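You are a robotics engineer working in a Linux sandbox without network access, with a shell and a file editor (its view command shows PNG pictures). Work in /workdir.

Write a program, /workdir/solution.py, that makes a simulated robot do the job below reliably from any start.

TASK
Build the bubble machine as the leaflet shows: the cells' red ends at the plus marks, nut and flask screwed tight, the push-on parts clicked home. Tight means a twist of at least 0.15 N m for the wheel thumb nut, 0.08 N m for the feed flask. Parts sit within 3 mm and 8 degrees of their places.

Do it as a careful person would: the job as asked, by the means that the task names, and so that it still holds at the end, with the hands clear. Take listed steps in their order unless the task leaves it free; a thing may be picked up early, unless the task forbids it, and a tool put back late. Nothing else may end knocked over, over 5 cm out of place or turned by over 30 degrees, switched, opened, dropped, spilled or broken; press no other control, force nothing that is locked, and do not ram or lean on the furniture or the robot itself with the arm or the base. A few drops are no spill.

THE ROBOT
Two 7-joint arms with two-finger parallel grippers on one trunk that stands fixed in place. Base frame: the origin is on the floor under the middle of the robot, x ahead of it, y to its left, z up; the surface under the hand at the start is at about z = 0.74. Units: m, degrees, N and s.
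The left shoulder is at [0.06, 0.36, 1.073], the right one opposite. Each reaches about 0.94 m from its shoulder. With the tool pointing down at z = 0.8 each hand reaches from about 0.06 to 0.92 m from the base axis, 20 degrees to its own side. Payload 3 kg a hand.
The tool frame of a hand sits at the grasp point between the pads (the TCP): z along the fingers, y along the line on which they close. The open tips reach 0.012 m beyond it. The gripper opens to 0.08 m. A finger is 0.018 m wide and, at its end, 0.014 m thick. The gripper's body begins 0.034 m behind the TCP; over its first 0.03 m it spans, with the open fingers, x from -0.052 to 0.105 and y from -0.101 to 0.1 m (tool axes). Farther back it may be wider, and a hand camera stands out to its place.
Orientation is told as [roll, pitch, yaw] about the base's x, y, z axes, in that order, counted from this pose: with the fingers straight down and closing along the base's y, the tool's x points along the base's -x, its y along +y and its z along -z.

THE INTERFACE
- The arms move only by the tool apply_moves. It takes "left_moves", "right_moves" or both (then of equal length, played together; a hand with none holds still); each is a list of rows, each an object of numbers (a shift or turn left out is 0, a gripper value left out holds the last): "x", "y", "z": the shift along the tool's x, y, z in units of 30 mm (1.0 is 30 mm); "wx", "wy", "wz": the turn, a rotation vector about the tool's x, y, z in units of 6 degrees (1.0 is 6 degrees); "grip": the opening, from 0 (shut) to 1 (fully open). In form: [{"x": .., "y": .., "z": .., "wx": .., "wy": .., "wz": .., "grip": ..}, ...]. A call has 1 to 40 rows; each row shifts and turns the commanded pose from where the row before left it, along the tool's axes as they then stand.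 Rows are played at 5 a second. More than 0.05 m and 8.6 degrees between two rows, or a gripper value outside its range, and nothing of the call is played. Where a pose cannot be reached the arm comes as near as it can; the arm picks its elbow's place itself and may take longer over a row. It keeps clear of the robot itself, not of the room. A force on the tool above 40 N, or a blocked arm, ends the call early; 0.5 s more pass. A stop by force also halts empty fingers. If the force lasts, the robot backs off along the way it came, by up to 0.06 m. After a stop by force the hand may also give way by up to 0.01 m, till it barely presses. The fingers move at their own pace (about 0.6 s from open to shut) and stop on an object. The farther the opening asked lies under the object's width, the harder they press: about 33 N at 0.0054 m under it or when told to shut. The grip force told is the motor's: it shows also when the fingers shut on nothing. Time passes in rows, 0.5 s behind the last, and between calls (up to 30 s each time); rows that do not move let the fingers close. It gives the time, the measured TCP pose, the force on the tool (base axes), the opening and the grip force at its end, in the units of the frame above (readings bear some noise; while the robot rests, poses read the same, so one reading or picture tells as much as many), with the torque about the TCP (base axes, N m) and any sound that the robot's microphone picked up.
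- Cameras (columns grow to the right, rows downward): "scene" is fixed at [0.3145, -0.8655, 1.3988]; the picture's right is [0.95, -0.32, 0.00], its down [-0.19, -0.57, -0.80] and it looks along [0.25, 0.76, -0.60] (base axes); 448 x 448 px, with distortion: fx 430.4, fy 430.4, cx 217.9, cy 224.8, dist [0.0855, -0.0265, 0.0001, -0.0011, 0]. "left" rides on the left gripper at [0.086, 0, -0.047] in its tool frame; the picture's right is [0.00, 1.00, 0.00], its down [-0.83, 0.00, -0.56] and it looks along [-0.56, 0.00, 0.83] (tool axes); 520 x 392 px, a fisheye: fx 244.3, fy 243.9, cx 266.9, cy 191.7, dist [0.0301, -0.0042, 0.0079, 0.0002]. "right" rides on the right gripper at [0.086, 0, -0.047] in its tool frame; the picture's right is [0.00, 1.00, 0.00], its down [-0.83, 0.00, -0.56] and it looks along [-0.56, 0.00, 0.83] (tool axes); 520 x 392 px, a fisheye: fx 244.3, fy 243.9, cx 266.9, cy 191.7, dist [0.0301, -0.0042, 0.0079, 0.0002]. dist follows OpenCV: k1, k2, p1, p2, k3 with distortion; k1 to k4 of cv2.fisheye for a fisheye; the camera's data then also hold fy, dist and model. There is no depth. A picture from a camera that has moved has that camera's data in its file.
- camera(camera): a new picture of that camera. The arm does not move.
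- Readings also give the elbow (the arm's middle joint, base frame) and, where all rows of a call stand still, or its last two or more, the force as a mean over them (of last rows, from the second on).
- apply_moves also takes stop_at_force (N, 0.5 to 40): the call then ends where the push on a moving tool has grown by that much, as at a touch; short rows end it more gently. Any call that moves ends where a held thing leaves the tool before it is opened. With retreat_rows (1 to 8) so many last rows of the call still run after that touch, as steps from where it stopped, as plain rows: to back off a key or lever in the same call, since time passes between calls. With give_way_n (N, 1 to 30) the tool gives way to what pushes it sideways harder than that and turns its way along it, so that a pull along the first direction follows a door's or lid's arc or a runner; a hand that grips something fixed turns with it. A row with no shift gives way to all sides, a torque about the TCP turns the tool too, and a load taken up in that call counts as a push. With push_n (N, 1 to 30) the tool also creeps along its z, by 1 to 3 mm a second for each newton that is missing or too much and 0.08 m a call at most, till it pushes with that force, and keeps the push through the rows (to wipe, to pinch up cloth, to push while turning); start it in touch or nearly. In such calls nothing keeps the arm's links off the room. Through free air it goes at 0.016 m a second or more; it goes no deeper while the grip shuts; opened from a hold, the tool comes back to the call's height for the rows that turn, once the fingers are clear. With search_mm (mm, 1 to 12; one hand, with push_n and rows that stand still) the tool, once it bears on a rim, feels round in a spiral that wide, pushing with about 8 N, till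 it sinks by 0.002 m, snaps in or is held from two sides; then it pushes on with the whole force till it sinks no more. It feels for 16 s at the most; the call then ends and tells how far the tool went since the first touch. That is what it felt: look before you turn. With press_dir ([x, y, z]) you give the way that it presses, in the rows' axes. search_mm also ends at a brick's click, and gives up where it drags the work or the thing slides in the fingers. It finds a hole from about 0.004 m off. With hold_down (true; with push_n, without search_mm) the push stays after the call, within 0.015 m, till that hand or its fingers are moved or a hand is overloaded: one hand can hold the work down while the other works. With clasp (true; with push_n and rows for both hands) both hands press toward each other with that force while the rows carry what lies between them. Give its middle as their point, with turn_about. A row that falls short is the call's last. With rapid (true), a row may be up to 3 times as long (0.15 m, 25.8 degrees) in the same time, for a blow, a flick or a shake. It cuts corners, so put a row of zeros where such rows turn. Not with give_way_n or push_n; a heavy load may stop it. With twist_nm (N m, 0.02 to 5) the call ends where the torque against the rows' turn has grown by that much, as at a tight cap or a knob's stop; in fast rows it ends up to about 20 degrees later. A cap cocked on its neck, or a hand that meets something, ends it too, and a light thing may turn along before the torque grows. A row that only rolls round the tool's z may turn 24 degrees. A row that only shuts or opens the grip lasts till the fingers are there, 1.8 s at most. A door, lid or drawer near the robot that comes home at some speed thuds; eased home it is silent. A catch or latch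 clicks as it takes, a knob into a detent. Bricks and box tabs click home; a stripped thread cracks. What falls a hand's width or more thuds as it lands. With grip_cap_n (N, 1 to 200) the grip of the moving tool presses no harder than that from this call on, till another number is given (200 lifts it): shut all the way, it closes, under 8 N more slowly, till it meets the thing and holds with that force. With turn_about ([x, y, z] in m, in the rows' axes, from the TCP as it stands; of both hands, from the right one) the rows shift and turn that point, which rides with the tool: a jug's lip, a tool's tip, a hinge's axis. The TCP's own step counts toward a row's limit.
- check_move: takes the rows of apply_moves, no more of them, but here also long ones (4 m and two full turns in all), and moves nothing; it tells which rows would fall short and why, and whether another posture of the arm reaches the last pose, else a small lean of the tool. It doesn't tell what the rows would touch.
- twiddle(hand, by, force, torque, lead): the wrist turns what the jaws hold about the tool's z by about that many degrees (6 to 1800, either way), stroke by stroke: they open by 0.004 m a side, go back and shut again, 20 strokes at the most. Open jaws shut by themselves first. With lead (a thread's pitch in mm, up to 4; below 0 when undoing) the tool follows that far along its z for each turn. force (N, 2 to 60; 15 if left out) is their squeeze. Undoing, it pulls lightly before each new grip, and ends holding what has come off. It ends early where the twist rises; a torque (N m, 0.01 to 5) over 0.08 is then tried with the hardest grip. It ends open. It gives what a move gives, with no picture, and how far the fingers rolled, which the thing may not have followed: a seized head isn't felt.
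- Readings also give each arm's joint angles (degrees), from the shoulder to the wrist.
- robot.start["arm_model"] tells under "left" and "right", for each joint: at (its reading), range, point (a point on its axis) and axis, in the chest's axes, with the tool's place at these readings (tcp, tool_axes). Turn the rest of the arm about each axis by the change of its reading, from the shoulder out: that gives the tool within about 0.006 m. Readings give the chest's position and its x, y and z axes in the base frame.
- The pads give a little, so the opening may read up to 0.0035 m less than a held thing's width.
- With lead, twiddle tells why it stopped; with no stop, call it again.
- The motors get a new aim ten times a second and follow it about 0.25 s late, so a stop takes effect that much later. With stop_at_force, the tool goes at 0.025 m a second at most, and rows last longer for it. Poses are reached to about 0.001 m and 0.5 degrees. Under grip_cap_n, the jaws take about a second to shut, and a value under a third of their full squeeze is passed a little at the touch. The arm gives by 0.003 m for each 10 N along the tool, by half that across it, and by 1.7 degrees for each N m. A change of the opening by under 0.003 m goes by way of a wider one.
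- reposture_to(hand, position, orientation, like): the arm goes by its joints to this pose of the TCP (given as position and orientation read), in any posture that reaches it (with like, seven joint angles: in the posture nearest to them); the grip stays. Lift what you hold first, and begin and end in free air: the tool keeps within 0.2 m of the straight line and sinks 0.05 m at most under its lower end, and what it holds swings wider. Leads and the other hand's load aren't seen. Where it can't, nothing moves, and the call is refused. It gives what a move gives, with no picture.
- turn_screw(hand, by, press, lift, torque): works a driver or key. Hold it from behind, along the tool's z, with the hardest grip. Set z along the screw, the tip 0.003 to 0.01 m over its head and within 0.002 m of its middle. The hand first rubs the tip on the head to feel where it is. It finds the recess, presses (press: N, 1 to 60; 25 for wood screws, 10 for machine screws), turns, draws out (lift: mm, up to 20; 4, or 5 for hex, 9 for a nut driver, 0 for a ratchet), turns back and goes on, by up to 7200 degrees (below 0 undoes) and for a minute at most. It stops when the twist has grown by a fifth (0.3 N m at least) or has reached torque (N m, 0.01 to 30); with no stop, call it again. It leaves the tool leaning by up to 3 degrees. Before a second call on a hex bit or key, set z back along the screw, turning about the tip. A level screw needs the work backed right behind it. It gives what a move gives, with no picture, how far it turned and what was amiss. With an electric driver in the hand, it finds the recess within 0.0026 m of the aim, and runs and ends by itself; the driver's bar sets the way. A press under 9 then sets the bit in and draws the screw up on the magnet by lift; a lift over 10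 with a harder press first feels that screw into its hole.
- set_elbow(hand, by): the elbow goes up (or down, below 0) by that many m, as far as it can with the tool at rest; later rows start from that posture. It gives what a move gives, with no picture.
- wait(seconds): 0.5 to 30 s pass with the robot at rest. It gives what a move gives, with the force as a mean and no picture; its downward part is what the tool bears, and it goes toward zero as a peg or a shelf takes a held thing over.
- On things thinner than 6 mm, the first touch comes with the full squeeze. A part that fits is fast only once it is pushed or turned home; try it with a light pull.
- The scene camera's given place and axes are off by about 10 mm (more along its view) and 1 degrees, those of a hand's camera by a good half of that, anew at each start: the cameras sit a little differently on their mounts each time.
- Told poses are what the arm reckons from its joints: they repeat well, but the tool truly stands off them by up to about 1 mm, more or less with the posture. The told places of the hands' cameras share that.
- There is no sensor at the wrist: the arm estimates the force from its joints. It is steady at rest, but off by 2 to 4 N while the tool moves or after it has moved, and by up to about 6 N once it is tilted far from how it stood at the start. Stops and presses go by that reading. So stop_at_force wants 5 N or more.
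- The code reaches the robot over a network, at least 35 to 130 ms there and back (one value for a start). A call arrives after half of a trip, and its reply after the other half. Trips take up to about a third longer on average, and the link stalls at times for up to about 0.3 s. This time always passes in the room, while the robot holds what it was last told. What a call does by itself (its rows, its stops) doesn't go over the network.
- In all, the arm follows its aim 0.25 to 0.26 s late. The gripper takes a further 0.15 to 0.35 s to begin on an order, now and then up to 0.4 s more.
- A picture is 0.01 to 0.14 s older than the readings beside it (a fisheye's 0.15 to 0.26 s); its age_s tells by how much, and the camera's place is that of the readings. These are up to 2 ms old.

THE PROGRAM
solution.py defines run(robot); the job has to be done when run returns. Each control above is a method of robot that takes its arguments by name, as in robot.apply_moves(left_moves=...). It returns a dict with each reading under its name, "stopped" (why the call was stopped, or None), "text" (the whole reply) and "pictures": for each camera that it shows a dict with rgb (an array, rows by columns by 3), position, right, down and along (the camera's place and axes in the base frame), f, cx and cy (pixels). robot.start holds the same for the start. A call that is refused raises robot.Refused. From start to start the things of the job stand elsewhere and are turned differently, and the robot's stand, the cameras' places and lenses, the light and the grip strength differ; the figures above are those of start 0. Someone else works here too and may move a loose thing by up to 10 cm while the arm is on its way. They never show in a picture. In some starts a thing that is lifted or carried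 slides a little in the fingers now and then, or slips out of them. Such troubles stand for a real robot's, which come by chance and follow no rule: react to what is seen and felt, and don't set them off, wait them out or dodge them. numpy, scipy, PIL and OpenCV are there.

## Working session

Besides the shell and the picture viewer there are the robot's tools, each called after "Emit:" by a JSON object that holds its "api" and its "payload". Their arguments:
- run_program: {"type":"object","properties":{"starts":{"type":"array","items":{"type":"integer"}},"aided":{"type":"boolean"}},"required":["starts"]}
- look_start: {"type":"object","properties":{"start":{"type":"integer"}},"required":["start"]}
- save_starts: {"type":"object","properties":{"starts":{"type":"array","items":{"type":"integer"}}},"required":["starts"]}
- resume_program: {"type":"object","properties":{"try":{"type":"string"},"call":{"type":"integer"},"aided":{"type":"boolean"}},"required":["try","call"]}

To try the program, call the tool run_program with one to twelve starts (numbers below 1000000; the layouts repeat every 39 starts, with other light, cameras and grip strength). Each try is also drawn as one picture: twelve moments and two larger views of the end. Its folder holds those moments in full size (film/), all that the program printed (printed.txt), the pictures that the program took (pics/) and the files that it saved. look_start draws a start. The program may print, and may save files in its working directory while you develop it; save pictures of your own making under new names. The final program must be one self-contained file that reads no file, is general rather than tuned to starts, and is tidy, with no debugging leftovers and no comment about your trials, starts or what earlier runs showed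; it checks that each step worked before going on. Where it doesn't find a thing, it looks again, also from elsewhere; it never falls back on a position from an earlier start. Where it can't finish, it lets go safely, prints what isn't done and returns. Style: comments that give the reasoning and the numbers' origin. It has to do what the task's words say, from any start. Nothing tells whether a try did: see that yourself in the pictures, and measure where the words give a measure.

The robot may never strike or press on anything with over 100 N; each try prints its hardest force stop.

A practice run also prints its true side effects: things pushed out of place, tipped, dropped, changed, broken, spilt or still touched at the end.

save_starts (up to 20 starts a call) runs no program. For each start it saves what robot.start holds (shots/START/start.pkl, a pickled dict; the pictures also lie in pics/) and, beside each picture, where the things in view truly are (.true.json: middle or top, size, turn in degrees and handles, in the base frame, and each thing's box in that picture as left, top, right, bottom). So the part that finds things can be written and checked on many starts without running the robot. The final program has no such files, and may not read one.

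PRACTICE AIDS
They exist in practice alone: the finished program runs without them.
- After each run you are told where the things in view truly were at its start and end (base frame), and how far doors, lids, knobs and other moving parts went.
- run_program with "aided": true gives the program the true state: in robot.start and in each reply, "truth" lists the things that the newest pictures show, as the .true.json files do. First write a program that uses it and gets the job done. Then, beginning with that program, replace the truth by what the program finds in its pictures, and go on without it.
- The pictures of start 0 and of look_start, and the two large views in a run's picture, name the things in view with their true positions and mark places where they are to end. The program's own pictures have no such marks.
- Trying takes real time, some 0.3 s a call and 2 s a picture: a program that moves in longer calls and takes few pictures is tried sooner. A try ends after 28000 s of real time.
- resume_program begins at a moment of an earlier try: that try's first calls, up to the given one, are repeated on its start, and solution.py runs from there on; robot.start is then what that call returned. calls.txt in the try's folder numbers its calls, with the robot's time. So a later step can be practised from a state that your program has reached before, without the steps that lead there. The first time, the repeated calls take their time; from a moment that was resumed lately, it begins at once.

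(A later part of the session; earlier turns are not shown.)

Emit:
{"api": "run_program", "payload": {"starts": [1,20,9,26,4,11,25,37], "aided": true}}

```text
start 1: the program ran to its end; ended at 1648 s after 615 calls; force stops 0; side effects: none; picture: runs/010_start1/film.png
truly, at the start (base frame, m): machine base middle [0.47, -0.002, 0.792], turned -90.0 degrees; battery cell middle [0.39, 0.313, 0.747], turned -17.0 degrees; battery cell middle [0.489, 0.331, 0.747], turned -164.0 degrees; wheel gearbox middle [0.563, 0.335, 0.785], turned -149.0 degrees; drip dish middle [0.455, 0.215, 0.753], turned -41.0 degrees; foam wick middle [0.317, 0.401, 0.766], turned -63.0 degrees; bubble wand middle [0.357, -0.272, 0.747], turned -83.0 degrees; bubble wand middle [0.369, -0.416, 0.747], turned 7.0 degrees; bubble wand middle [0.465, -0.191, 0.747], turned -62.0 degrees; bubble wand middle [0.464, -0.291, 0.747], turned -27.0 degrees; bubble wand middle [0.671, -0.222, 0.747], turned 116.0 degrees; bubble wand middle [0.578, -0.408, 0.747], turned 167.0 degrees; wheel hub middle [0.566, -0.229, 0.749], turned -95.0 degrees; battery cover middle [0.319, 0.08, 0.75], turned -103.0 degrees; speed knob middle [0.365, -0.064, 0.749], turned -162.0 degrees; fan motor middle [0.386, -0.183, 0.759], turned 14.0 degrees
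truly, at the end (base frame, m): machine base middle [0.469, -0.001, 0.792], turned -90.0 degrees; wheel gearbox middle [0.495, 0.011, 0.805], turned 91.0 degrees; drip dish middle [0.496, -0.064, 0.773], turned 18.0 degrees; foam wick middle [0.495, -0.064, 0.79], turned -134.0 degrees; bubble wand middle [0.546, -0.017, 0.829], turned -28.0 degrees; bubble wand middle [0.444, 0.038, 0.829], turned 152.0 degrees; bubble wand middle [0.446, -0.02, 0.829], turned -148.0 degrees; bubble wand middle [0.493, 0.069, 0.829], turned 92.0 degrees; bubble wand middle [0.544, 0.042, 0.829], turned 32.0 degrees; bubble wand middle [0.497, -0.047, 0.829], turned -88.0 degrees; wheel hub middle [0.495, 0.011, 0.827], turned -88.0 degrees; battery cover middle [0.426, 0.01, 0.77], turned -90.0 degrees; speed knob middle [0.426, 0.108, 0.769], turned -87.0 degrees; fan middle [0.494, 0.086, 0.798], turned 54.0 degrees; air duct middle [0.494, 0.086, 0.788], turned 134.0 degrees; wheel thumb nut middle [0.495, 0.011, 0.844], turned -144.0 degrees
the fan slipped out of the fingers; trying again
the air duct slipped out of the fingers; trying again
the foam wick slipped out of the fingers; trying again
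the bubble wand slipped out of the fingers; trying again
The bubble machine is built.

start 20: the program ran to its end; ended at 2522 s after 833 calls; force stops 0; side effects: none; picture: runs/010_start20/film.png
truly, at the start (base frame, m): machine base middle [0.42, -0.152, 0.792], turned -90.0 degrees; battery cell middle [0.274, 0.155, 0.747], turned 4.0 degrees; battery cell middle [0.387, 0.172, 0.747], turned 101.0 degrees; wheel gearbox middle [0.454, 0.106, 0.785], turned 101.0 degrees; drip dish middle [0.415, 0.31, 0.753], turned 39.0 degrees; foam wick middle [0.404, 0.103, 0.766], turned -28.0 degrees; bubble wand middle [0.401, -0.433, 0.747], turned 85.0 degrees; bubble wand middle [0.291, -0.417, 0.747], turned 79.0 degrees; bubble wand middle [0.557, -0.279, 0.747], turned -33.0 degrees; bubble wand middle [0.536, -0.393, 0.747], turned 150.0 degrees; bubble wand middle [0.374, -0.343, 0.747], turned -53.0 degrees; bubble wand middle [0.455, -0.615, 0.747], turned 45.0 degrees; wheel hub middle [0.564, -0.184, 0.749], turned -93.0 degrees; battery cover middle [0.294, -0.097, 0.75], turned -109.0 degrees; speed knob middle [0.286, -0.293, 0.749], turned -17.0 degrees; fan motor middle [0.252, 0.211, 0.759], turned -2.0 degrees
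truly, at the end (base frame, m): machine base middle [0.419, -0.153, 0.792], turned -90.0 degrees; wheel gearbox middle [0.444, -0.141, 0.805], turned 91.0 degrees; drip dish middle [0.444, -0.216, 0.773], turned 51.0 degrees; foam wick middle [0.445, -0.216, 0.79], turned -30.0 degrees; bubble wand middle [0.493, -0.11, 0.829], turned 33.0 degrees; bubble wand middle [0.424, -0.382, 0.753], turned -179.0 degrees; bubble wand middle [0.395, -0.173, 0.829], turned -147.0 degrees; bubble wand middle [0.447, -0.199, 0.829], turned -87.0 degrees; bubble wand middle [0.496, -0.168, 0.829], turned -27.0 degrees; bubble wand middle [0.44, -0.083, 0.829], turned 94.0 degrees; wheel hub middle [0.444, -0.141, 0.827], turned -147.0 degrees; battery cover middle [0.376, -0.141, 0.77], turned -90.0 degrees; speed knob middle [0.377, -0.043, 0.769], turned 57.0 degrees; fan motor middle [0.445, -0.066, 0.779], turned -79.0 degrees; fan middle [0.445, -0.066, 0.798], turned -90.0 degrees; air duct middle [0.445, -0.066, 0.788], turned 16.0 degrees
the battery cell slipped out of the fingers; trying again
the wheel gearbox has turned in the fingers; trying again
the fan slipped out of the fingers; trying again
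the air duct slipped out of the fingers; trying again
the foam wick slipped out of the fingers; trying again
the bubble wand slipped out of the fingers; trying again
the bubble wand slipped out of the fingers; trying again
the bubble wand isn't where it was; trying again
the left hand couldn't reach its goal; trying again
the left hand couldn't reach its goal; trying again
the left hand couldn't reach its goal; trying again
the left hand couldn't reach its goal; trying again
the left hand couldn't reach its goal; trying again
the left hand couldn't reach its goal; trying again
the left hand couldn't reach its goal; trying again
the left hand couldn't reach its goal; trying again
the left hand couldn't reach its goal; trying again
the left hand couldn't reach its goal; trying again
the left hand couldn't reach its goal; trying again
Stopped: the feed arm couldn't be mounted
Not mounted: feed flask, feed arm.

start 9: the program ran to its end; ended at 3240 s after 1100 calls; force stops 0; side effects: none; picture: runs/010_start9/film.png
truly, at the start (base frame, m): machine base middle [0.5, -0.091, 0.792], turned -89.0 degrees; battery cell middle [0.36, 0.086, 0.752], turned 1.0 degrees; battery cell middle [0.527, 0.134, 0.747], turned 78.0 degrees; wheel gearbox middle [0.528, 0.324, 0.785], turned 117.0 degrees; drip dish middle [0.595, 0.169, 0.753], turned -127.0 degrees; foam wick middle [0.577, 0.098, 0.766], turned 34.0 degrees; bubble wand middle [0.376, -0.173, 0.747], turned 57.0 degrees; bubble wand middle [0.409, -0.311, 0.747], turned -88.0 degrees; bubble wand middle [0.534, -0.542, 0.747], turned 0.0 degrees; bubble wand middle [0.375, -0.414, 0.747], turned -86.0 degrees; bubble wand middle [0.342, -0.323, 0.747], turned -85.0 degrees;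 bubble wand middle [0.544, -0.455, 0.747], turned -143.0 degrees; wheel hub middle [0.719, -0.202, 0.749], turned 101.0 degrees; battery cover middle [0.377, -0.035, 0.75], turned -98.0 degrees; speed knob middle [0.617, -0.225, 0.749], turned -129.0 degrees; fan motor middle [0.387, 0.228, 0.759], turned -114.0 degrees
truly, at the end (base frame, m): 
the speed knob slipped out of the fingers; trying again
the battery cover slipped out of the fingers; trying again
the battery cover wouldn't go home; trying again
the battery cover slipped out of the fingers; trying again
the battery cover wouldn't go home; trying again
the battery cover wouldn't go home; trying again
the battery cover slipped out of the fingers; trying again
the battery cover isn't where it was; trying again
the battery cover wouldn't go home; trying again
the battery cover wouldn't go home; trying again
the battery cover slipped out of the fingers; trying again
the battery cover wouldn't go home; trying again
the battery cover wouldn't go home; trying again
the bubble wand slipped out of the fingers; trying again
the wheel thumb nut slipped out of the fingers; trying again
things have been moved round the bubble wand; trying again
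The bubble machine is built.

start 26: the program ran to its end; ended at 929 s after 385 calls; force stops 0; side effects: none; picture: runs/010_start26/film.png
truly, at the start (base frame, m): machine base middle [0.735, -0.064, 0.792], turned -89.0 degrees; battery cell middle [0.534, 0.097, 0.747], turned 107.0 degrees; battery cell middle [0.57, 0.262, 0.747], turned -161.0 degrees; wheel gearbox middle [0.73, 0.21, 0.785], turned -15.0 degrees; drip dish middle [0.607, 0.37, 0.753], turned -98.0 degrees; foam wick middle [0.86, 0.262, 0.766], turned -52.0 degrees; bubble wand middle [0.659, -0.272, 0.747], turned -52.0 degrees; bubble wand middle [0.567, -0.314, 0.747], turned -92.0 degrees; bubble wand middle [0.579, -0.127, 0.747], turned 168.0 degrees; bubble wand middle [0.669, -0.384, 0.747], turned 165.0 degrees; bubble wand middle [0.875, -0.161, 0.747], turned 164.0 degrees; bubble wand middle [0.87, -0.046, 0.747], turned 82.0 degrees; wheel hub middle [0.762, -0.286, 0.749], turned -74.0 degrees; battery cover middle [0.607, 0.0, 0.75], turned -95.0 degrees; speed knob middle [0.545, -0.031, 0.749], turned 58.0 degrees; fan motor middle [0.619, 0.256, 0.759], turned 156.0 degrees
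truly, at the end (base frame, m): machine base middle [0.714, -0.006, 0.792], turned -90.0 degrees; wheel gearbox middle [0.739, 0.006, 0.805], turned -90.0 degrees; drip dish middle [0.738, -0.07, 0.773], turned -103.0 degrees; foam wick middle [0.586, 0.06, 0.766], turned -21.0 degrees; bubble wand middle [0.659, -0.272, 0.747], turned -52.0 degrees; bubble wand middle [0.567, -0.314, 0.747], turned -92.0 degrees; bubble wand middle [0.579, -0.127, 0.747], turned 168.0 degrees; bubble wand middle [0.669, -0.384, 0.747], turned 165.0 degrees; bubble wand middle [0.615, -0.464, 0.747], turned 60.0 degrees; bubble wand middle [0.87, -0.046, 0.747], turned 82.0 degrees; wheel hub middle [0.762, -0.286, 0.749], turned -74.0 degrees; battery cover middle [0.671, 0.006, 0.77], turned -90.0 degrees; speed knob middle [0.671, 0.104, 0.769], turned -37.0 degrees; fan motor middle [0.739, 0.08, 0.779], turned 154.0 degrees; fan middle [0.739, 0.08, 0.798], turned -20.0 degrees; air duct middle [0.809, 0.185, 0.768], turned -76.0 degrees
the speed knob slipped out of the fingers; trying again
the fingers met something on their way down to the battery cover; trying again
the fan slipped out of the fingers; trying again
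the drip dish slipped out of the fingers; trying again
Stopped: the drip dish couldn't be mounted
Not mounted: wheel hub, air duct, drip dish, wheel thumb nut, foam wick, feed flask, bubble wand, bubble wand, bubble wand, bubble wand, bubble wand, bubble wand, feed arm.

start 4: the program ran to its end; ended at 3644 s after 1325 calls; force stops 0; side effects: none; picture: runs/010_start4/film.png
truly, at the start (base frame, m): machine base middle [0.513, 0.02, 0.792], turned -87.0 degrees; battery cell middle [0.366, 0.216, 0.753], turned -88.0 degrees; battery cell middle [0.412, 0.218, 0.753], turned -88.0 degrees; wheel gearbox middle [0.517, 0.228, 0.785], turned -98.0 degrees; drip dish middle [0.522, 0.386, 0.753], turned -59.0 degrees; foam wick middle [0.39, 0.343, 0.766], turned 125.0 degrees; bubble wand middle [0.664, 0.029, 0.747], turned -65.0 degrees; bubble wand middle [0.474, -0.181, 0.747], turned -88.0 degrees; bubble wand middle [0.415, -0.277, 0.747], turned 58.0 degrees; bubble wand middle [0.478, -0.399, 0.747], turned 15.0 degrees; bubble wand middle [0.609, -0.26, 0.747], turned -126.0 degrees; bubble wand middle [0.624, -0.169, 0.747], turned -8.0 degrees; wheel hub middle [0.717, -0.289, 0.749], turned -4.0 degrees; battery cover middle [0.381, 0.085, 0.75], turned 72.0 degrees; speed knob middle [0.566, 0.214, 0.749], turned -5.0 degrees; fan motor middle [0.447, 0.47, 0.759], turned -150.0 degrees
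truly, at the end (base frame, m): machine base middle [0.513, 0.02, 0.792], turned -87.0 degrees; battery cell middle [0.412, 0.218, 0.753], turned -88.0 degrees; wheel gearbox middle [0.538, 0.032, 0.805], turned -87.0 degrees; drip dish middle [0.541, -0.042, 0.773], turned -88.0 degrees; foam wick middle [0.542, -0.043, 0.79], turned 11.0 degrees; bubble wand middle [0.593, 0.015, 0.829], turned -18.0 degrees; bubble wand middle [0.474, -0.181, 0.747], turned -88.0 degrees; bubble wand middle [0.581, 0.072, 0.829], turned 42.0 degrees; bubble wand middle [0.523, 0.057, 0.829], turned 69.0 degrees; bubble wand middle [0.549, -0.024, 0.829], turned -78.0 degrees; bubble wand middle [0.623, -0.169, 0.747], turned -8.0 degrees; wheel hub middle [0.537, 0.033, 0.827], turned 102.0 degrees; battery cover middle [0.47, 0.03, 0.77], turned 93.0 degrees; speed knob middle [0.465, 0.127, 0.769], turned -47.0 degrees; fan middle [0.534, 0.108, 0.798], turned -159.0 degrees; air duct middle [0.534, 0.108, 0.788], turned -24.0 degrees
the battery cell slipped out of the fingers; trying again
the fingers didn't close on the wheel gearbox; trying again
the fingers didn't close on the wheel gearbox; trying again
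the fingers didn't close on the wheel gearbox; trying again
the fingers didn't close on the wheel gearbox; trying again
the fingers didn't close on the wheel gearbox; trying again
the fingers didn't close on the wheel gearbox; trying again
the fingers didn't close on the wheel gearbox; trying again
the fingers didn't close on the wheel gearbox; trying again
the fingers didn't close on the wheel gearbox; trying again
the fingers didn't close on the wheel gearbox; trying again
the fingers didn't close on the wheel gearbox; trying again
the fingers didn't close on the wheel gearbox; trying again
the bubble wand slipped out of the fingers; trying again
the air duct slipped out of the fingers; trying again
the foam wick slipped out of the fingers; trying again
the wheel hub slipped out of the fingers; trying again
the fingers met something on their way down to the wheel hub; trying again
the bubble wand slipped out of the fingers; trying again
the bubble wand slipped out of the fingers; trying again
The bubble machine is built.

start 11: the program ran to its end; ended at 832 s after 363 calls; force stops 0; side effects: none; picture: runs/010_start11/film.png
truly, at the start (base frame, m): machine base middle [0.622, -0.03, 0.792], turned 88.0 degrees; battery cell middle [0.448, 0.188, 0.75], turned -21.0 degrees; battery cell middle [0.496, 0.144, 0.747], turned -9.0 degrees; wheel gearbox middle [0.674, 0.153, 0.785], turned 175.0 degrees; drip dish middle [0.596, 0.322, 0.753], turned -113.0 degrees; foam wick middle [0.687, 0.274, 0.766], turned -108.0 degrees; bubble wand middle [0.459, -0.223, 0.747], turned -102.0 degrees; bubble wand middle [0.484, -0.419, 0.747], turned 162.0 degrees; bubble wand middle [0.537, -0.29, 0.747], turned 80.0 degrees; bubble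 wand middle [0.588, -0.396, 0.747], turned 70.0 degrees; bubble wand middle [0.75, -0.299, 0.747], turned -66.0 degrees; bubble wand middle [0.707, -0.221, 0.747], turned -175.0 degrees; wheel hub middle [0.816, -0.194, 0.749], turned 97.0 degrees; battery cover middle [0.481, 0.031, 0.75], turned -92.0 degrees; speed knob middle [0.451, -0.328, 0.749], turned -48.0 degrees; fan motor middle [0.509, -0.115, 0.759], turned -133.0 degrees
truly, at the end (base frame, m): machine base middle [0.621, -0.03, 0.792], turned 88.0 degrees; wheel gearbox middle [0.595, -0.041, 0.805], turned -91.0 degrees; drip dish middle [0.598, 0.033, 0.773], turned -162.0 degrees; foam wick middle [0.598, 0.033, 0.79], turned -147.0 degrees; bubble wand middle [0.459, -0.223, 0.747], turned -102.0 degrees; bubble wand middle [0.484, -0.419, 0.747], turned 162.0 degrees; bubble wand middle [0.537, -0.29, 0.747], turned 80.0 degrees; bubble wand middle [0.588, -0.396, 0.747], turned 70.0 degrees; bubble wand middle [0.75, -0.299, 0.747], turned -66.0 degrees; bubble wand middle [0.707, -0.226, 0.747], turned 178.0 degrees; wheel hub middle [0.646, -0.251, 0.751], turned 139.0 degrees; battery cover middle [0.664, -0.043, 0.77], turned -92.0 degrees; speed knob middle [0.661, -0.141, 0.769], turned -31.0 degrees; air duct middle [0.593, -0.116, 0.788], turned 81.0 degrees; wheel thumb nut middle [0.698, -0.408, 0.748], turned 28.0 degrees; feed arm middle [0.728, -0.203, 0.757], turned -116.0 degrees
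the feed arm slipped out of the fingers; trying again
the fingers met something on their way down to the feed arm; trying again
the wheel hub has turned in the fingers; trying again
the wheel hub slipped out of the fingers
the fingers met something on their way down to the wheel hub; trying again
Stopped: the wheel hub couldn't be mounted
Not mounted: wheel hub, wheel thumb nut, feed flask, bubble wand, bubble wand, bubble wand, bubble wand, bubble wand, bubble wand, feed arm.

start 25: the program ran to its end; ended at 864 s after 389 calls; force stops 0; side effects: bm cover on the floor; bm gears on the floor; picture: runs/010_start25/film.png
truly, at the start (base frame, m): machine base middle [0.609, 0.068, 0.792], turned -83.0 degrees; battery cell middle [0.565, 0.355, 0.747], turned -8.0 degrees; battery cell middle [0.627, 0.257, 0.747], turned -96.0 degrees; wheel gearbox middle [0.498, 0.409, 0.785], turned 152.0 degrees; drip dish middle [0.713, 0.29, 0.753], turned -119.0 degrees; foam wick middle [0.6, 0.421, 0.766], turned -150.0 degrees; bubble wand middle [0.652, -0.146, 0.747], turned -29.0 degrees; bubble wand middle [0.475, -0.033, 0.747], turned 103.0 degrees; bubble wand middle [0.668, -0.393, 0.747], turned -127.0 degrees; bubble wand middle [0.659, -0.286, 0.747], turned -78.0 degrees; bubble wand middle [0.519, -0.245, 0.747], turned -151.0 degrees; bubble wand middle [0.554, -0.146, 0.747], turned 105.0 degrees; wheel hub middle [0.77, -0.157, 0.749], turned 144.0 degrees; battery cover middle [0.458, 0.144, 0.75], turned -86.0 degrees; speed knob middle [0.483, -0.174, 0.749], turned -61.0 degrees; fan motor middle [0.757, 0.388, 0.759], turned -32.0 degrees
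truly, at the end (base frame, m): machine base middle [0.609, 0.068, 0.792], turned -83.0 degrees; battery cell middle [0.569, 0.041, 0.767], turned -83.0 degrees; battery cell middle [0.562, 0.107, 0.767], turned -83.0 degrees; wheel gearbox middle [0.28, 0.644, 0.012], turned 145.0 degrees; drip dish middle [0.713, 0.29, 0.753], turned -119.0 degrees; foam wick middle [0.645, 0.524, 0.766], turned -151.0 degrees; bubble wand middle [0.57, -0.33, 0.747], turned -1.0 degrees; bubble wand middle [0.475, -0.033, 0.747], turned 103.0 degrees; bubble wand middle [0.668, -0.393, 0.747], turned -127.0 degrees; bubble wand middle [0.659, -0.286, 0.747], turned -78.0 degrees; bubble wand middle [0.519, -0.245, 0.747], turned -151.0 degrees; bubble wand middle [0.554, -0.146, 0.747], turned 105.0 degrees; wheel hub middle [0.77, -0.157, 0.749], turned 144.0 degrees; battery cover middle [0.114, 0.254, 0.01], turned 154.0 degrees; speed knob middle [0.554, 0.172, 0.769], turned -26.0 degrees; fan motor middle [0.757, 0.388, 0.759], turned -32.0 degrees
the battery cover isn't where it was; trying again
the left hand couldn't reach its goal; looking from elsewhere
things have been moved round the battery cover; trying again
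the battery cover slipped out of the fingers; trying again
the wheel gearbox slipped out of the fingers; trying again
the fingers didn't close on the wheel gearbox; trying again
the fingers didn't close on the wheel gearbox; trying again
Stopped: the wheel gearbox couldn't be mounted
Not mounted: wheel hub, air duct, drip dish, wheel thumb nut, wheel gearbox, foam wick, feed flask, fan, bubble wand, bubble wand, bubble wand, bubble wand, bubble wand, bubble wand, feed arm, fan motor.

start 37: the program ran to its end; ended at 3442 s after 1262 calls; force stops 0; side effects: none; picture: runs/010_start37/film.png
truly, at the start (base frame, m): machine base middle [0.668, -0.066, 0.792], turned -91.0 degrees; battery cell middle [0.552, 0.26, 0.747], turned 1.0 degrees; battery cell middle [0.554, 0.107, 0.747], turned -51.0 degrees; wheel gearbox middle [0.629, 0.132, 0.785], turned -5.0 degrees; drip dish middle [0.566, 0.33, 0.753], turned 98.0 degrees; foam wick middle [0.744, 0.176, 0.766], turned -120.0 degrees; bubble wand middle [0.531, -0.221, 0.747], turned 6.0 degrees; bubble wand middle [0.514, -0.133, 0.747], turned 58.0 degrees; bubble wand middle [0.541, -0.473, 0.747], turned -71.0 degrees; bubble wand middle [0.716, -0.416, 0.747], turned -53.0 degrees; bubble wand middle [0.806, -0.14, 0.747], turned -43.0 degrees; bubble wand middle [0.783, -0.26, 0.747], turned 0.0 degrees; wheel hub middle [0.539, -0.324, 0.749], turned -6.0 degrees; battery cover middle [0.547, -0.003, 0.75], turned -97.0 degrees; speed knob middle [0.793, -0.024, 0.749], turned 64.0 degrees; fan motor middle [0.904, 0.268, 0.759], turned 35.0 degrees
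truly, at the end (base frame, m): machine base middle [0.668, -0.066, 0.792], turned -91.0 degrees; battery cell middle [0.627, -0.02, 0.767], turned -91.0 degrees; battery cell middle [0.554, 0.107, 0.747], turned -51.0 degrees; wheel gearbox middle [0.694, -0.054, 0.805], turned -89.0 degrees; drip dish middle [0.693, -0.13, 0.773], turned 166.0 degrees; foam wick middle [0.693, -0.129, 0.79], turned 142.0 degrees; bubble wand middle [0.744, -0.025, 0.829], turned 30.0 degrees; bubble wand middle [0.693, 0.004, 0.829], turned 90.0 degrees; bubble wand middle [0.694, -0.112, 0.829], turned -89.0 degrees; bubble wand middle [0.643, -0.083, 0.829], turned -150.0 degrees; bubble wand middle [0.643, -0.025, 0.829], turned 151.0 degrees; bubble wand middle [0.744, -0.083, 0.829], turned -29.0 degrees; wheel hub middle [0.694, -0.054, 0.827], turned 30.0 degrees; battery cover middle [0.526, -0.667, 0.75], turned 179.0 degrees; speed knob middle [0.627, 0.044, 0.769], turned 78.0 degrees; fan middle [0.694, 0.02, 0.798], turned -91.0 degrees
the battery cell slipped out of the fingers; trying again
the fingers didn't close on the wheel gearbox; trying again
the fingers didn't close on the wheel gearbox; trying again
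the fingers didn't close on the wheel gearbox; trying again
the fingers didn't close on the wheel gearbox; trying again
the fingers didn't close on the wheel gearbox; trying again
the fingers didn't close on the wheel gearbox; trying again
the fingers didn't close on the wheel gearbox; trying again
the fingers didn't close on the wheel gearbox; trying again
the fingers didn't close on the wheel gearbox; trying again
the fingers didn't close on the wheel gearbox; trying again
the fingers didn't close on the wheel gearbox; trying again
the fingers didn't close on the wheel gearbox; trying again
the battery cover slipped out of the fingers; trying again
the battery cover wouldn't go home; trying again
the battery cover wouldn't go home; trying again
the battery cover wouldn't go home; trying again
the battery cover wouldn't go home; trying again
the battery cover wouldn't go home; trying again
the battery cover wouldn't go home; trying again
the battery cover wouldn't go home; trying again
the battery cover wouldn't go home; trying again
the battery cover wouldn't go home; trying again
the battery cover wouldn't go home; trying again
things have been moved round the battery cover; trying again
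the foam wick slipped out of the fingers; trying again
the feed flask isn't where it was; trying again
the feed flask slipped out of the fingers; trying again
things have been moved round the bubble wand; trying again
The bubble machine is built.
```

```bash
cd /workdir && for r in 1 20 9 26 4 11 25 37; do echo "== $r"; grep -E "DROP|TROUBLE|SKIP|UNMOUNT|NO ERRAND| wheel |undo" runs/010_start$r/notes.txt | cut -c1-110 | awk '{k=$0; sub(/^ *[0-9]+ /,"",k); if(k!=p) print; p=k}' | head -40; done
```

```text
== 1
236 DROP fan [508.4 109.7 851.3]
236 TROUBLE the fan slipped out of the fingers
296 DROP duct [494.4 84.7 807.9]
296 TROUBLE the air duct slipped out of the fingers
344 DROP wick [495.4 -64.8 836.2]
344 TROUBLE the foam wick slipped out of the fingers
353 NO ERRAND wick
365 SKIP wick
498 DROP wand [414.4 -493.2 781.1]
498 TROUBLE the bubble wand slipped out of the fingers
530 wheel 5.01 hub 5.0
543 wheel 0.25 hub 0.0
611 wheel 1.66 hub 2.0
== 20
 72 DROP cell [336.6 -4.7 814.2]
 72 TROUBLE the battery cell slipped out of the fingers
245 TROUBLE the wheel gearbox has turned in the fingers
307 DROP fan [474.8 6.0 851.6]
307 TROUBLE the fan slipped out of the fingers
368 DROP duct [445.3 -66.6 834.2]
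368 TROUBLE the air duct slipped out of the fingers
427 NO ERRAND duct
509 SKIP duct
520 DROP wick [445.4 -206.3 924.9]
520 TROUBLE the foam wick slipped out of the fingers
613 DROP wand [436.5 -239.1 893.9]
613 TROUBLE the bubble wand slipped out of the fingers
654 DROP wand [413.9 -157.9 862.0]
654 TROUBLE the bubble wand slipped out of the fingers
707 TROUBLE the bubble wand isn't where it was
718 TROUBLE the left hand couldn't reach its goal
760 SKIP wand
765 wheel 4.96 hub 5.0
776 wheel -0.13 hub 0.0
797   undo [-0.2 2.5 5.6] [-0.90 -0.50 -0.80] 41.70 fingers rolled: -850.0 | strokes: 6
798   undo [-1.1 2.5 9.8] [-2.4 0.2 0.1] 41.60 fingers rolled: -720.0 | strokes: 5
799   undo [-1.5 1.4 17.5] [-0.20 0.20 -1.00] 26.70 fingers rolled: -720.0 | strokes: 5 | stopped: it has come
817 NO ERRAND arm
829 SKIP arm
== 9
130 DROP knob [454.9 18.0 772.5]
130 TROUBLE the speed knob slipped out of the fingers
190 NO ERRAND knob
289 SKIP knob
300 TROUBLE the battery cover slipped out of the fingers
348 TROUBLE the battery cover wouldn't go home
366 DROP cover [458.0 -79.0 835.2]
366 TROUBLE the battery cover slipped out of the fingers
411 TROUBLE the battery cover wouldn't go home
475 TROUBLE the battery cover slipped out of the fingers
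487 TROUBLE the battery cover isn't where it was
532 TROUBLE the battery cover wouldn't go home
595 TROUBLE the battery cover slipped out of the fingers
640 TROUBLE the battery cover wouldn't go home
695 SKIP cover
836 DROP wand [538.5 -223.5 893.4]
836 TROUBLE the bubble wand slipped out of the fingers
950 DROP nut [644.3 -344.9 785.9]
950 TROUBLE the wheel thumb nut slipped out of the fingers
962 TROUBLE things have been moved round the bubble wand
986 wheel 7.91 hub ?
997 wheel -0.54 hub ?
1018   undo [-0.4 -1.3 6.5] [-1.8 -0.1 -0.7] 41.70 fingers rolled: -920.0 | strokes: 6
1019   undo [0.1 -1.0 9.7] [-2.2 0.2 -0.1] 41.70 fingers rolled: -720.0 | strokes: 5
1020   undo [-0.9 -0.6 18.3] [-3.0 0.5 -0.8] 26.50 fingers rolled: -720.0 | strokes: 5 | stopped: it has come 
1083 wheel -3.34 hub ?
1096 wheel -2.66 hub ?
== 26
116 DROP knob [624.0 53.1 816.0]
116 TROUBLE the speed knob slipped out of the fingers
151 TROUBLE the fingers met something on their way down to the battery cover
293 DROP fan [739.7 81.1 820.3]
293 TROUBLE the fan slipped out of the fingers
343 DROP dish [739.1 -69.3 787.6]
343 TROUBLE the drip dish slipped out of the fingers
351 NO ERRAND dish
381 SKIP dish
== 4
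 70 DROP cell [471.0 -1.9 772.3]
 70 TROUBLE the battery cell slipped out of the fingers
101 TROUBLE the fingers didn't close on the wheel gearbox
279 SKIP cell
347 DROP wand [376.0 -93.5 874.0]
347 TROUBLE the bubble wand slipped out of the fingers
441 DROP duct [626.7 225.1 888.5]
441 TROUBLE the air duct slipped out of the fingers
477 DROP wick [485.2 101.7 925.1]
477 TROUBLE the foam wick slipped out of the fingers
528 DROP hub [617.0 -107.5 899.7]
528 TROUBLE the wheel hub slipped out of the fingers
542 TROUBLE the fingers met something on their way down to the wheel hub
577 DROP wand [591.0 -145.2 893.1]
577 TROUBLE the bubble wand slipped out of the fingers
612 DROP wand [536.1 69.3 891.1]
612 TROUBLE the bubble wand slipped out of the fingers
808 SKIP wand
1144 NO ERRAND wand
1176 wheel 4.64 hub 5.0
1188 wheel 4.99 hub 5.0
1201 wheel 3.96 hub 4.0
1295 wheel 9.82 hub 10.0
1305 wheel 9.04 hub 9.0
1316 wheel 9.08 hub 9.0
== 11
175 TROUBLE the feed arm slipped out of the fingers
189 TROUBLE the fingers met something on their way down to the feed arm
322 TROUBLE the wheel hub has turned in the fingers
325 DROP hub [670.0 -374.5 931.6]
325 TROUBLE 2 the wheel hub slipped out of the fingers
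339 TROUBLE the fingers met something on their way down to the wheel hub
347 NO ERRAND hub
359 SKIP hub
== 25
133 TROUBLE the battery cover isn't where it was
141 NO ERRAND cover
156 TROUBLE things have been moved round the battery cover
167 DROP cover [476.8 314.2 935.8]
167 TROUBLE the battery cover slipped out of the fingers
175 NO ERRAND cover
175 SKIP cover
216 TROUBLE the wheel gearbox slipped out of the fingers
248 TROUBLE the fingers didn't close on the wheel gearbox
343 NO ERRAND gearbox
385 SKIP gearbox
== 37
 63 DROP cell [551.6 259.9 778.1]
 63 TROUBLE the battery cell slipped out of the fingers
 97 TROUBLE the fingers didn't close on the wheel gearbox
280 SKIP cell
330 DROP cover [624.8 -54.2 818.8]
330 TROUBLE the battery cover slipped out of the fingers
375 TROUBLE the battery cover wouldn't go home
802 TROUBLE things have been moved round the battery cover
804 SKIP cover
815 DROP wick [524.9 45.0 814.7]
815 TROUBLE the foam wick slipped out of the fingers
828 TROUBLE the feed flask isn't where it was
845 DROP flask [811.5 -127.7 874.9]
845 TROUBLE the feed flask slipped out of the fingers
1076 TROUBLE things have been moved round the bubble wand
1191 wheel -1.66 hub -1.0
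1258 wheel 0.58 hub 1.0
```

View /workdir/runs/010_start1/film.png

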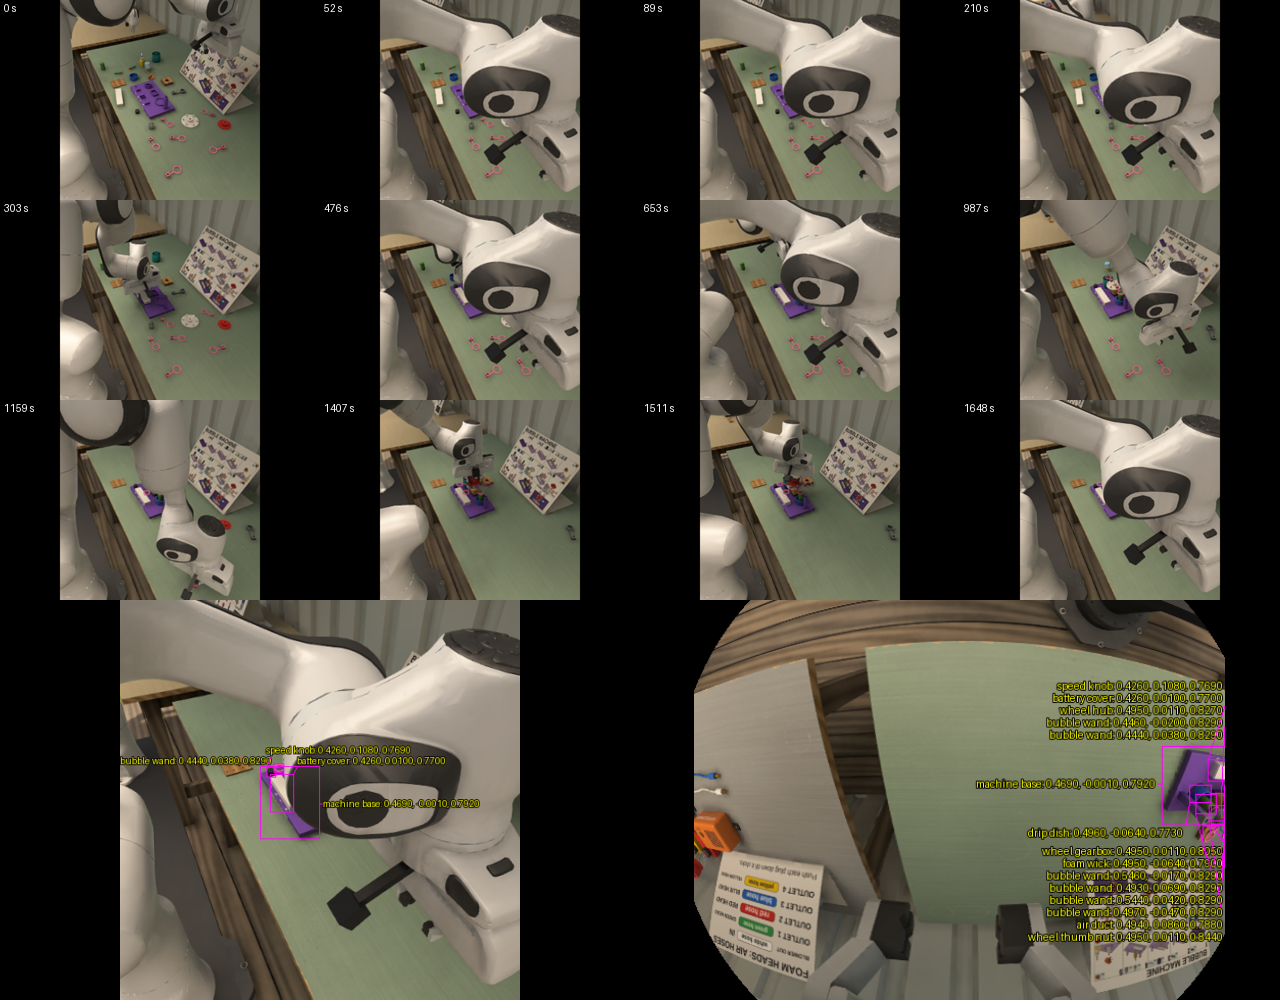

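```bash
cd /workdir && n(){ awk -v a=$2 -v b=$3 '$1>=a && $1<=b' runs/010_start$1/notes.txt | cut -c1-170; echo ----; }; n 1 236 262; n 1 296 316; n 1 344 366; n 26 343 360; n 20 368 430
```

```text
236 DROP fan [508.4 109.7 851.3]
236 TROUBLE the fan slipped out of the fingers
244   search fan 0.81 [554.2 180.9 751.8] 0.00
244 fan mount left 0.76 0.48 37.40 29.40 [554.1 180.8 765.5] [493.8 85.6 811.2] 0.00 0.03 15.40 0.00 0.00
248   hover 0.92 [0.17 0.31 0.00] 0.03
251   grip 14.80 [28.4] [0.1 -0.0 -0.4 -3.5 1.7 2.0]
256   base 0.88 [0.0 -0.1 0.1 0.1 0.1 0.1]
256   hold 0.98 -0.19 -0.20 [-0.0 -0.1 -0.1 -0.0 -0.4 0.5] 14.80
258     [0.07 -0.06 0.39] [-0.5 0.2 1.3] heard: snap | stopped in row 6 (left hand): the force on the tool chan
262   base 0.87 [-0.1 -0.1 0.1 -0.0 0.1 0.5]
262   seated fan 0.94 [-0.11 0.13 0.66] 0.35
262 dish mount right 0.51 1.27 74 66 [454.3 215.6 764.0] [494.3 -64.4 784.1] 0.00 0.02 52 0.00 0.00
----
296 DROP duct [494.4 84.7 807.9]
296 TROUBLE the air duct slipped out of the fingers
306   search duct 0.57 [493.4 85.6 789.1] 0.00
306 duct mount left 0.59 0.58 79 71 [493.4 85.6 811.1] [493.8 85.5 810.0] 0.00 0.02 57 0.00 0.00
310   hover 0.80 [-0.18 0.46 0.00] 0.00
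313   grip 56.50 [27.3] [-0.1 0.0 -0.1 0.0 0.0 -3.0]
314     [-0.23 0.27 1.08] [1.6 -0.6 1.5] stopped in row 1 (left hand): the force on the tool changed by as much
315     [-0.53 0.17 0.88] [0.6 1.3 13.0] 
316     [-0.43 0.07 0.88] [-3.6 4.5 25.1] 
----
344 DROP wick [495.4 -64.8 836.2]
344 TROUBLE the foam wick slipped out of the fingers
353   search wick 0.73 [496.5 -63.7 789.8] 175.34
353 NO ERRAND wick
359   search wick 0.71 [495.6 -63.7 789.5] 178.27
359 NO ERRAND wick
365   search wick 0.72 [494.6 -63.7 789.8] 178.97
365 NO ERRAND wick
365 SKIP wick
365 hub mount right 0.52 1.73 43.80 35.80 [566.1 -228.7 759.0] [493.8 10.6 836.9] 0.00 0.01 21.80 0.00 0.00
----
343 DROP dish [739.1 -69.3 787.6]
343 TROUBLE the drip dish slipped out of the fingers
351   search dish 0.57 [738.4 -72.0 771.7] 158.47
351 NO ERRAND dish
357   search dish 0.52 [739.2 -72.3 777.2] 100.57
----
368 DROP duct [445.3 -66.6 834.2]
368 TROUBLE the air duct slipped out of the fingers
379   search duct 0.48 [443.7 -67.1 792.2] 9.08
388   search duct 0.40
393   elbow right -0.24 -0.07 1.22
407   search duct 0.40
413   elbow left 0.23 0.03 0.58
427   search duct 0.40
427 NO ERRAND duct
430   elbow right 0.10 0.04 0.46
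----
```

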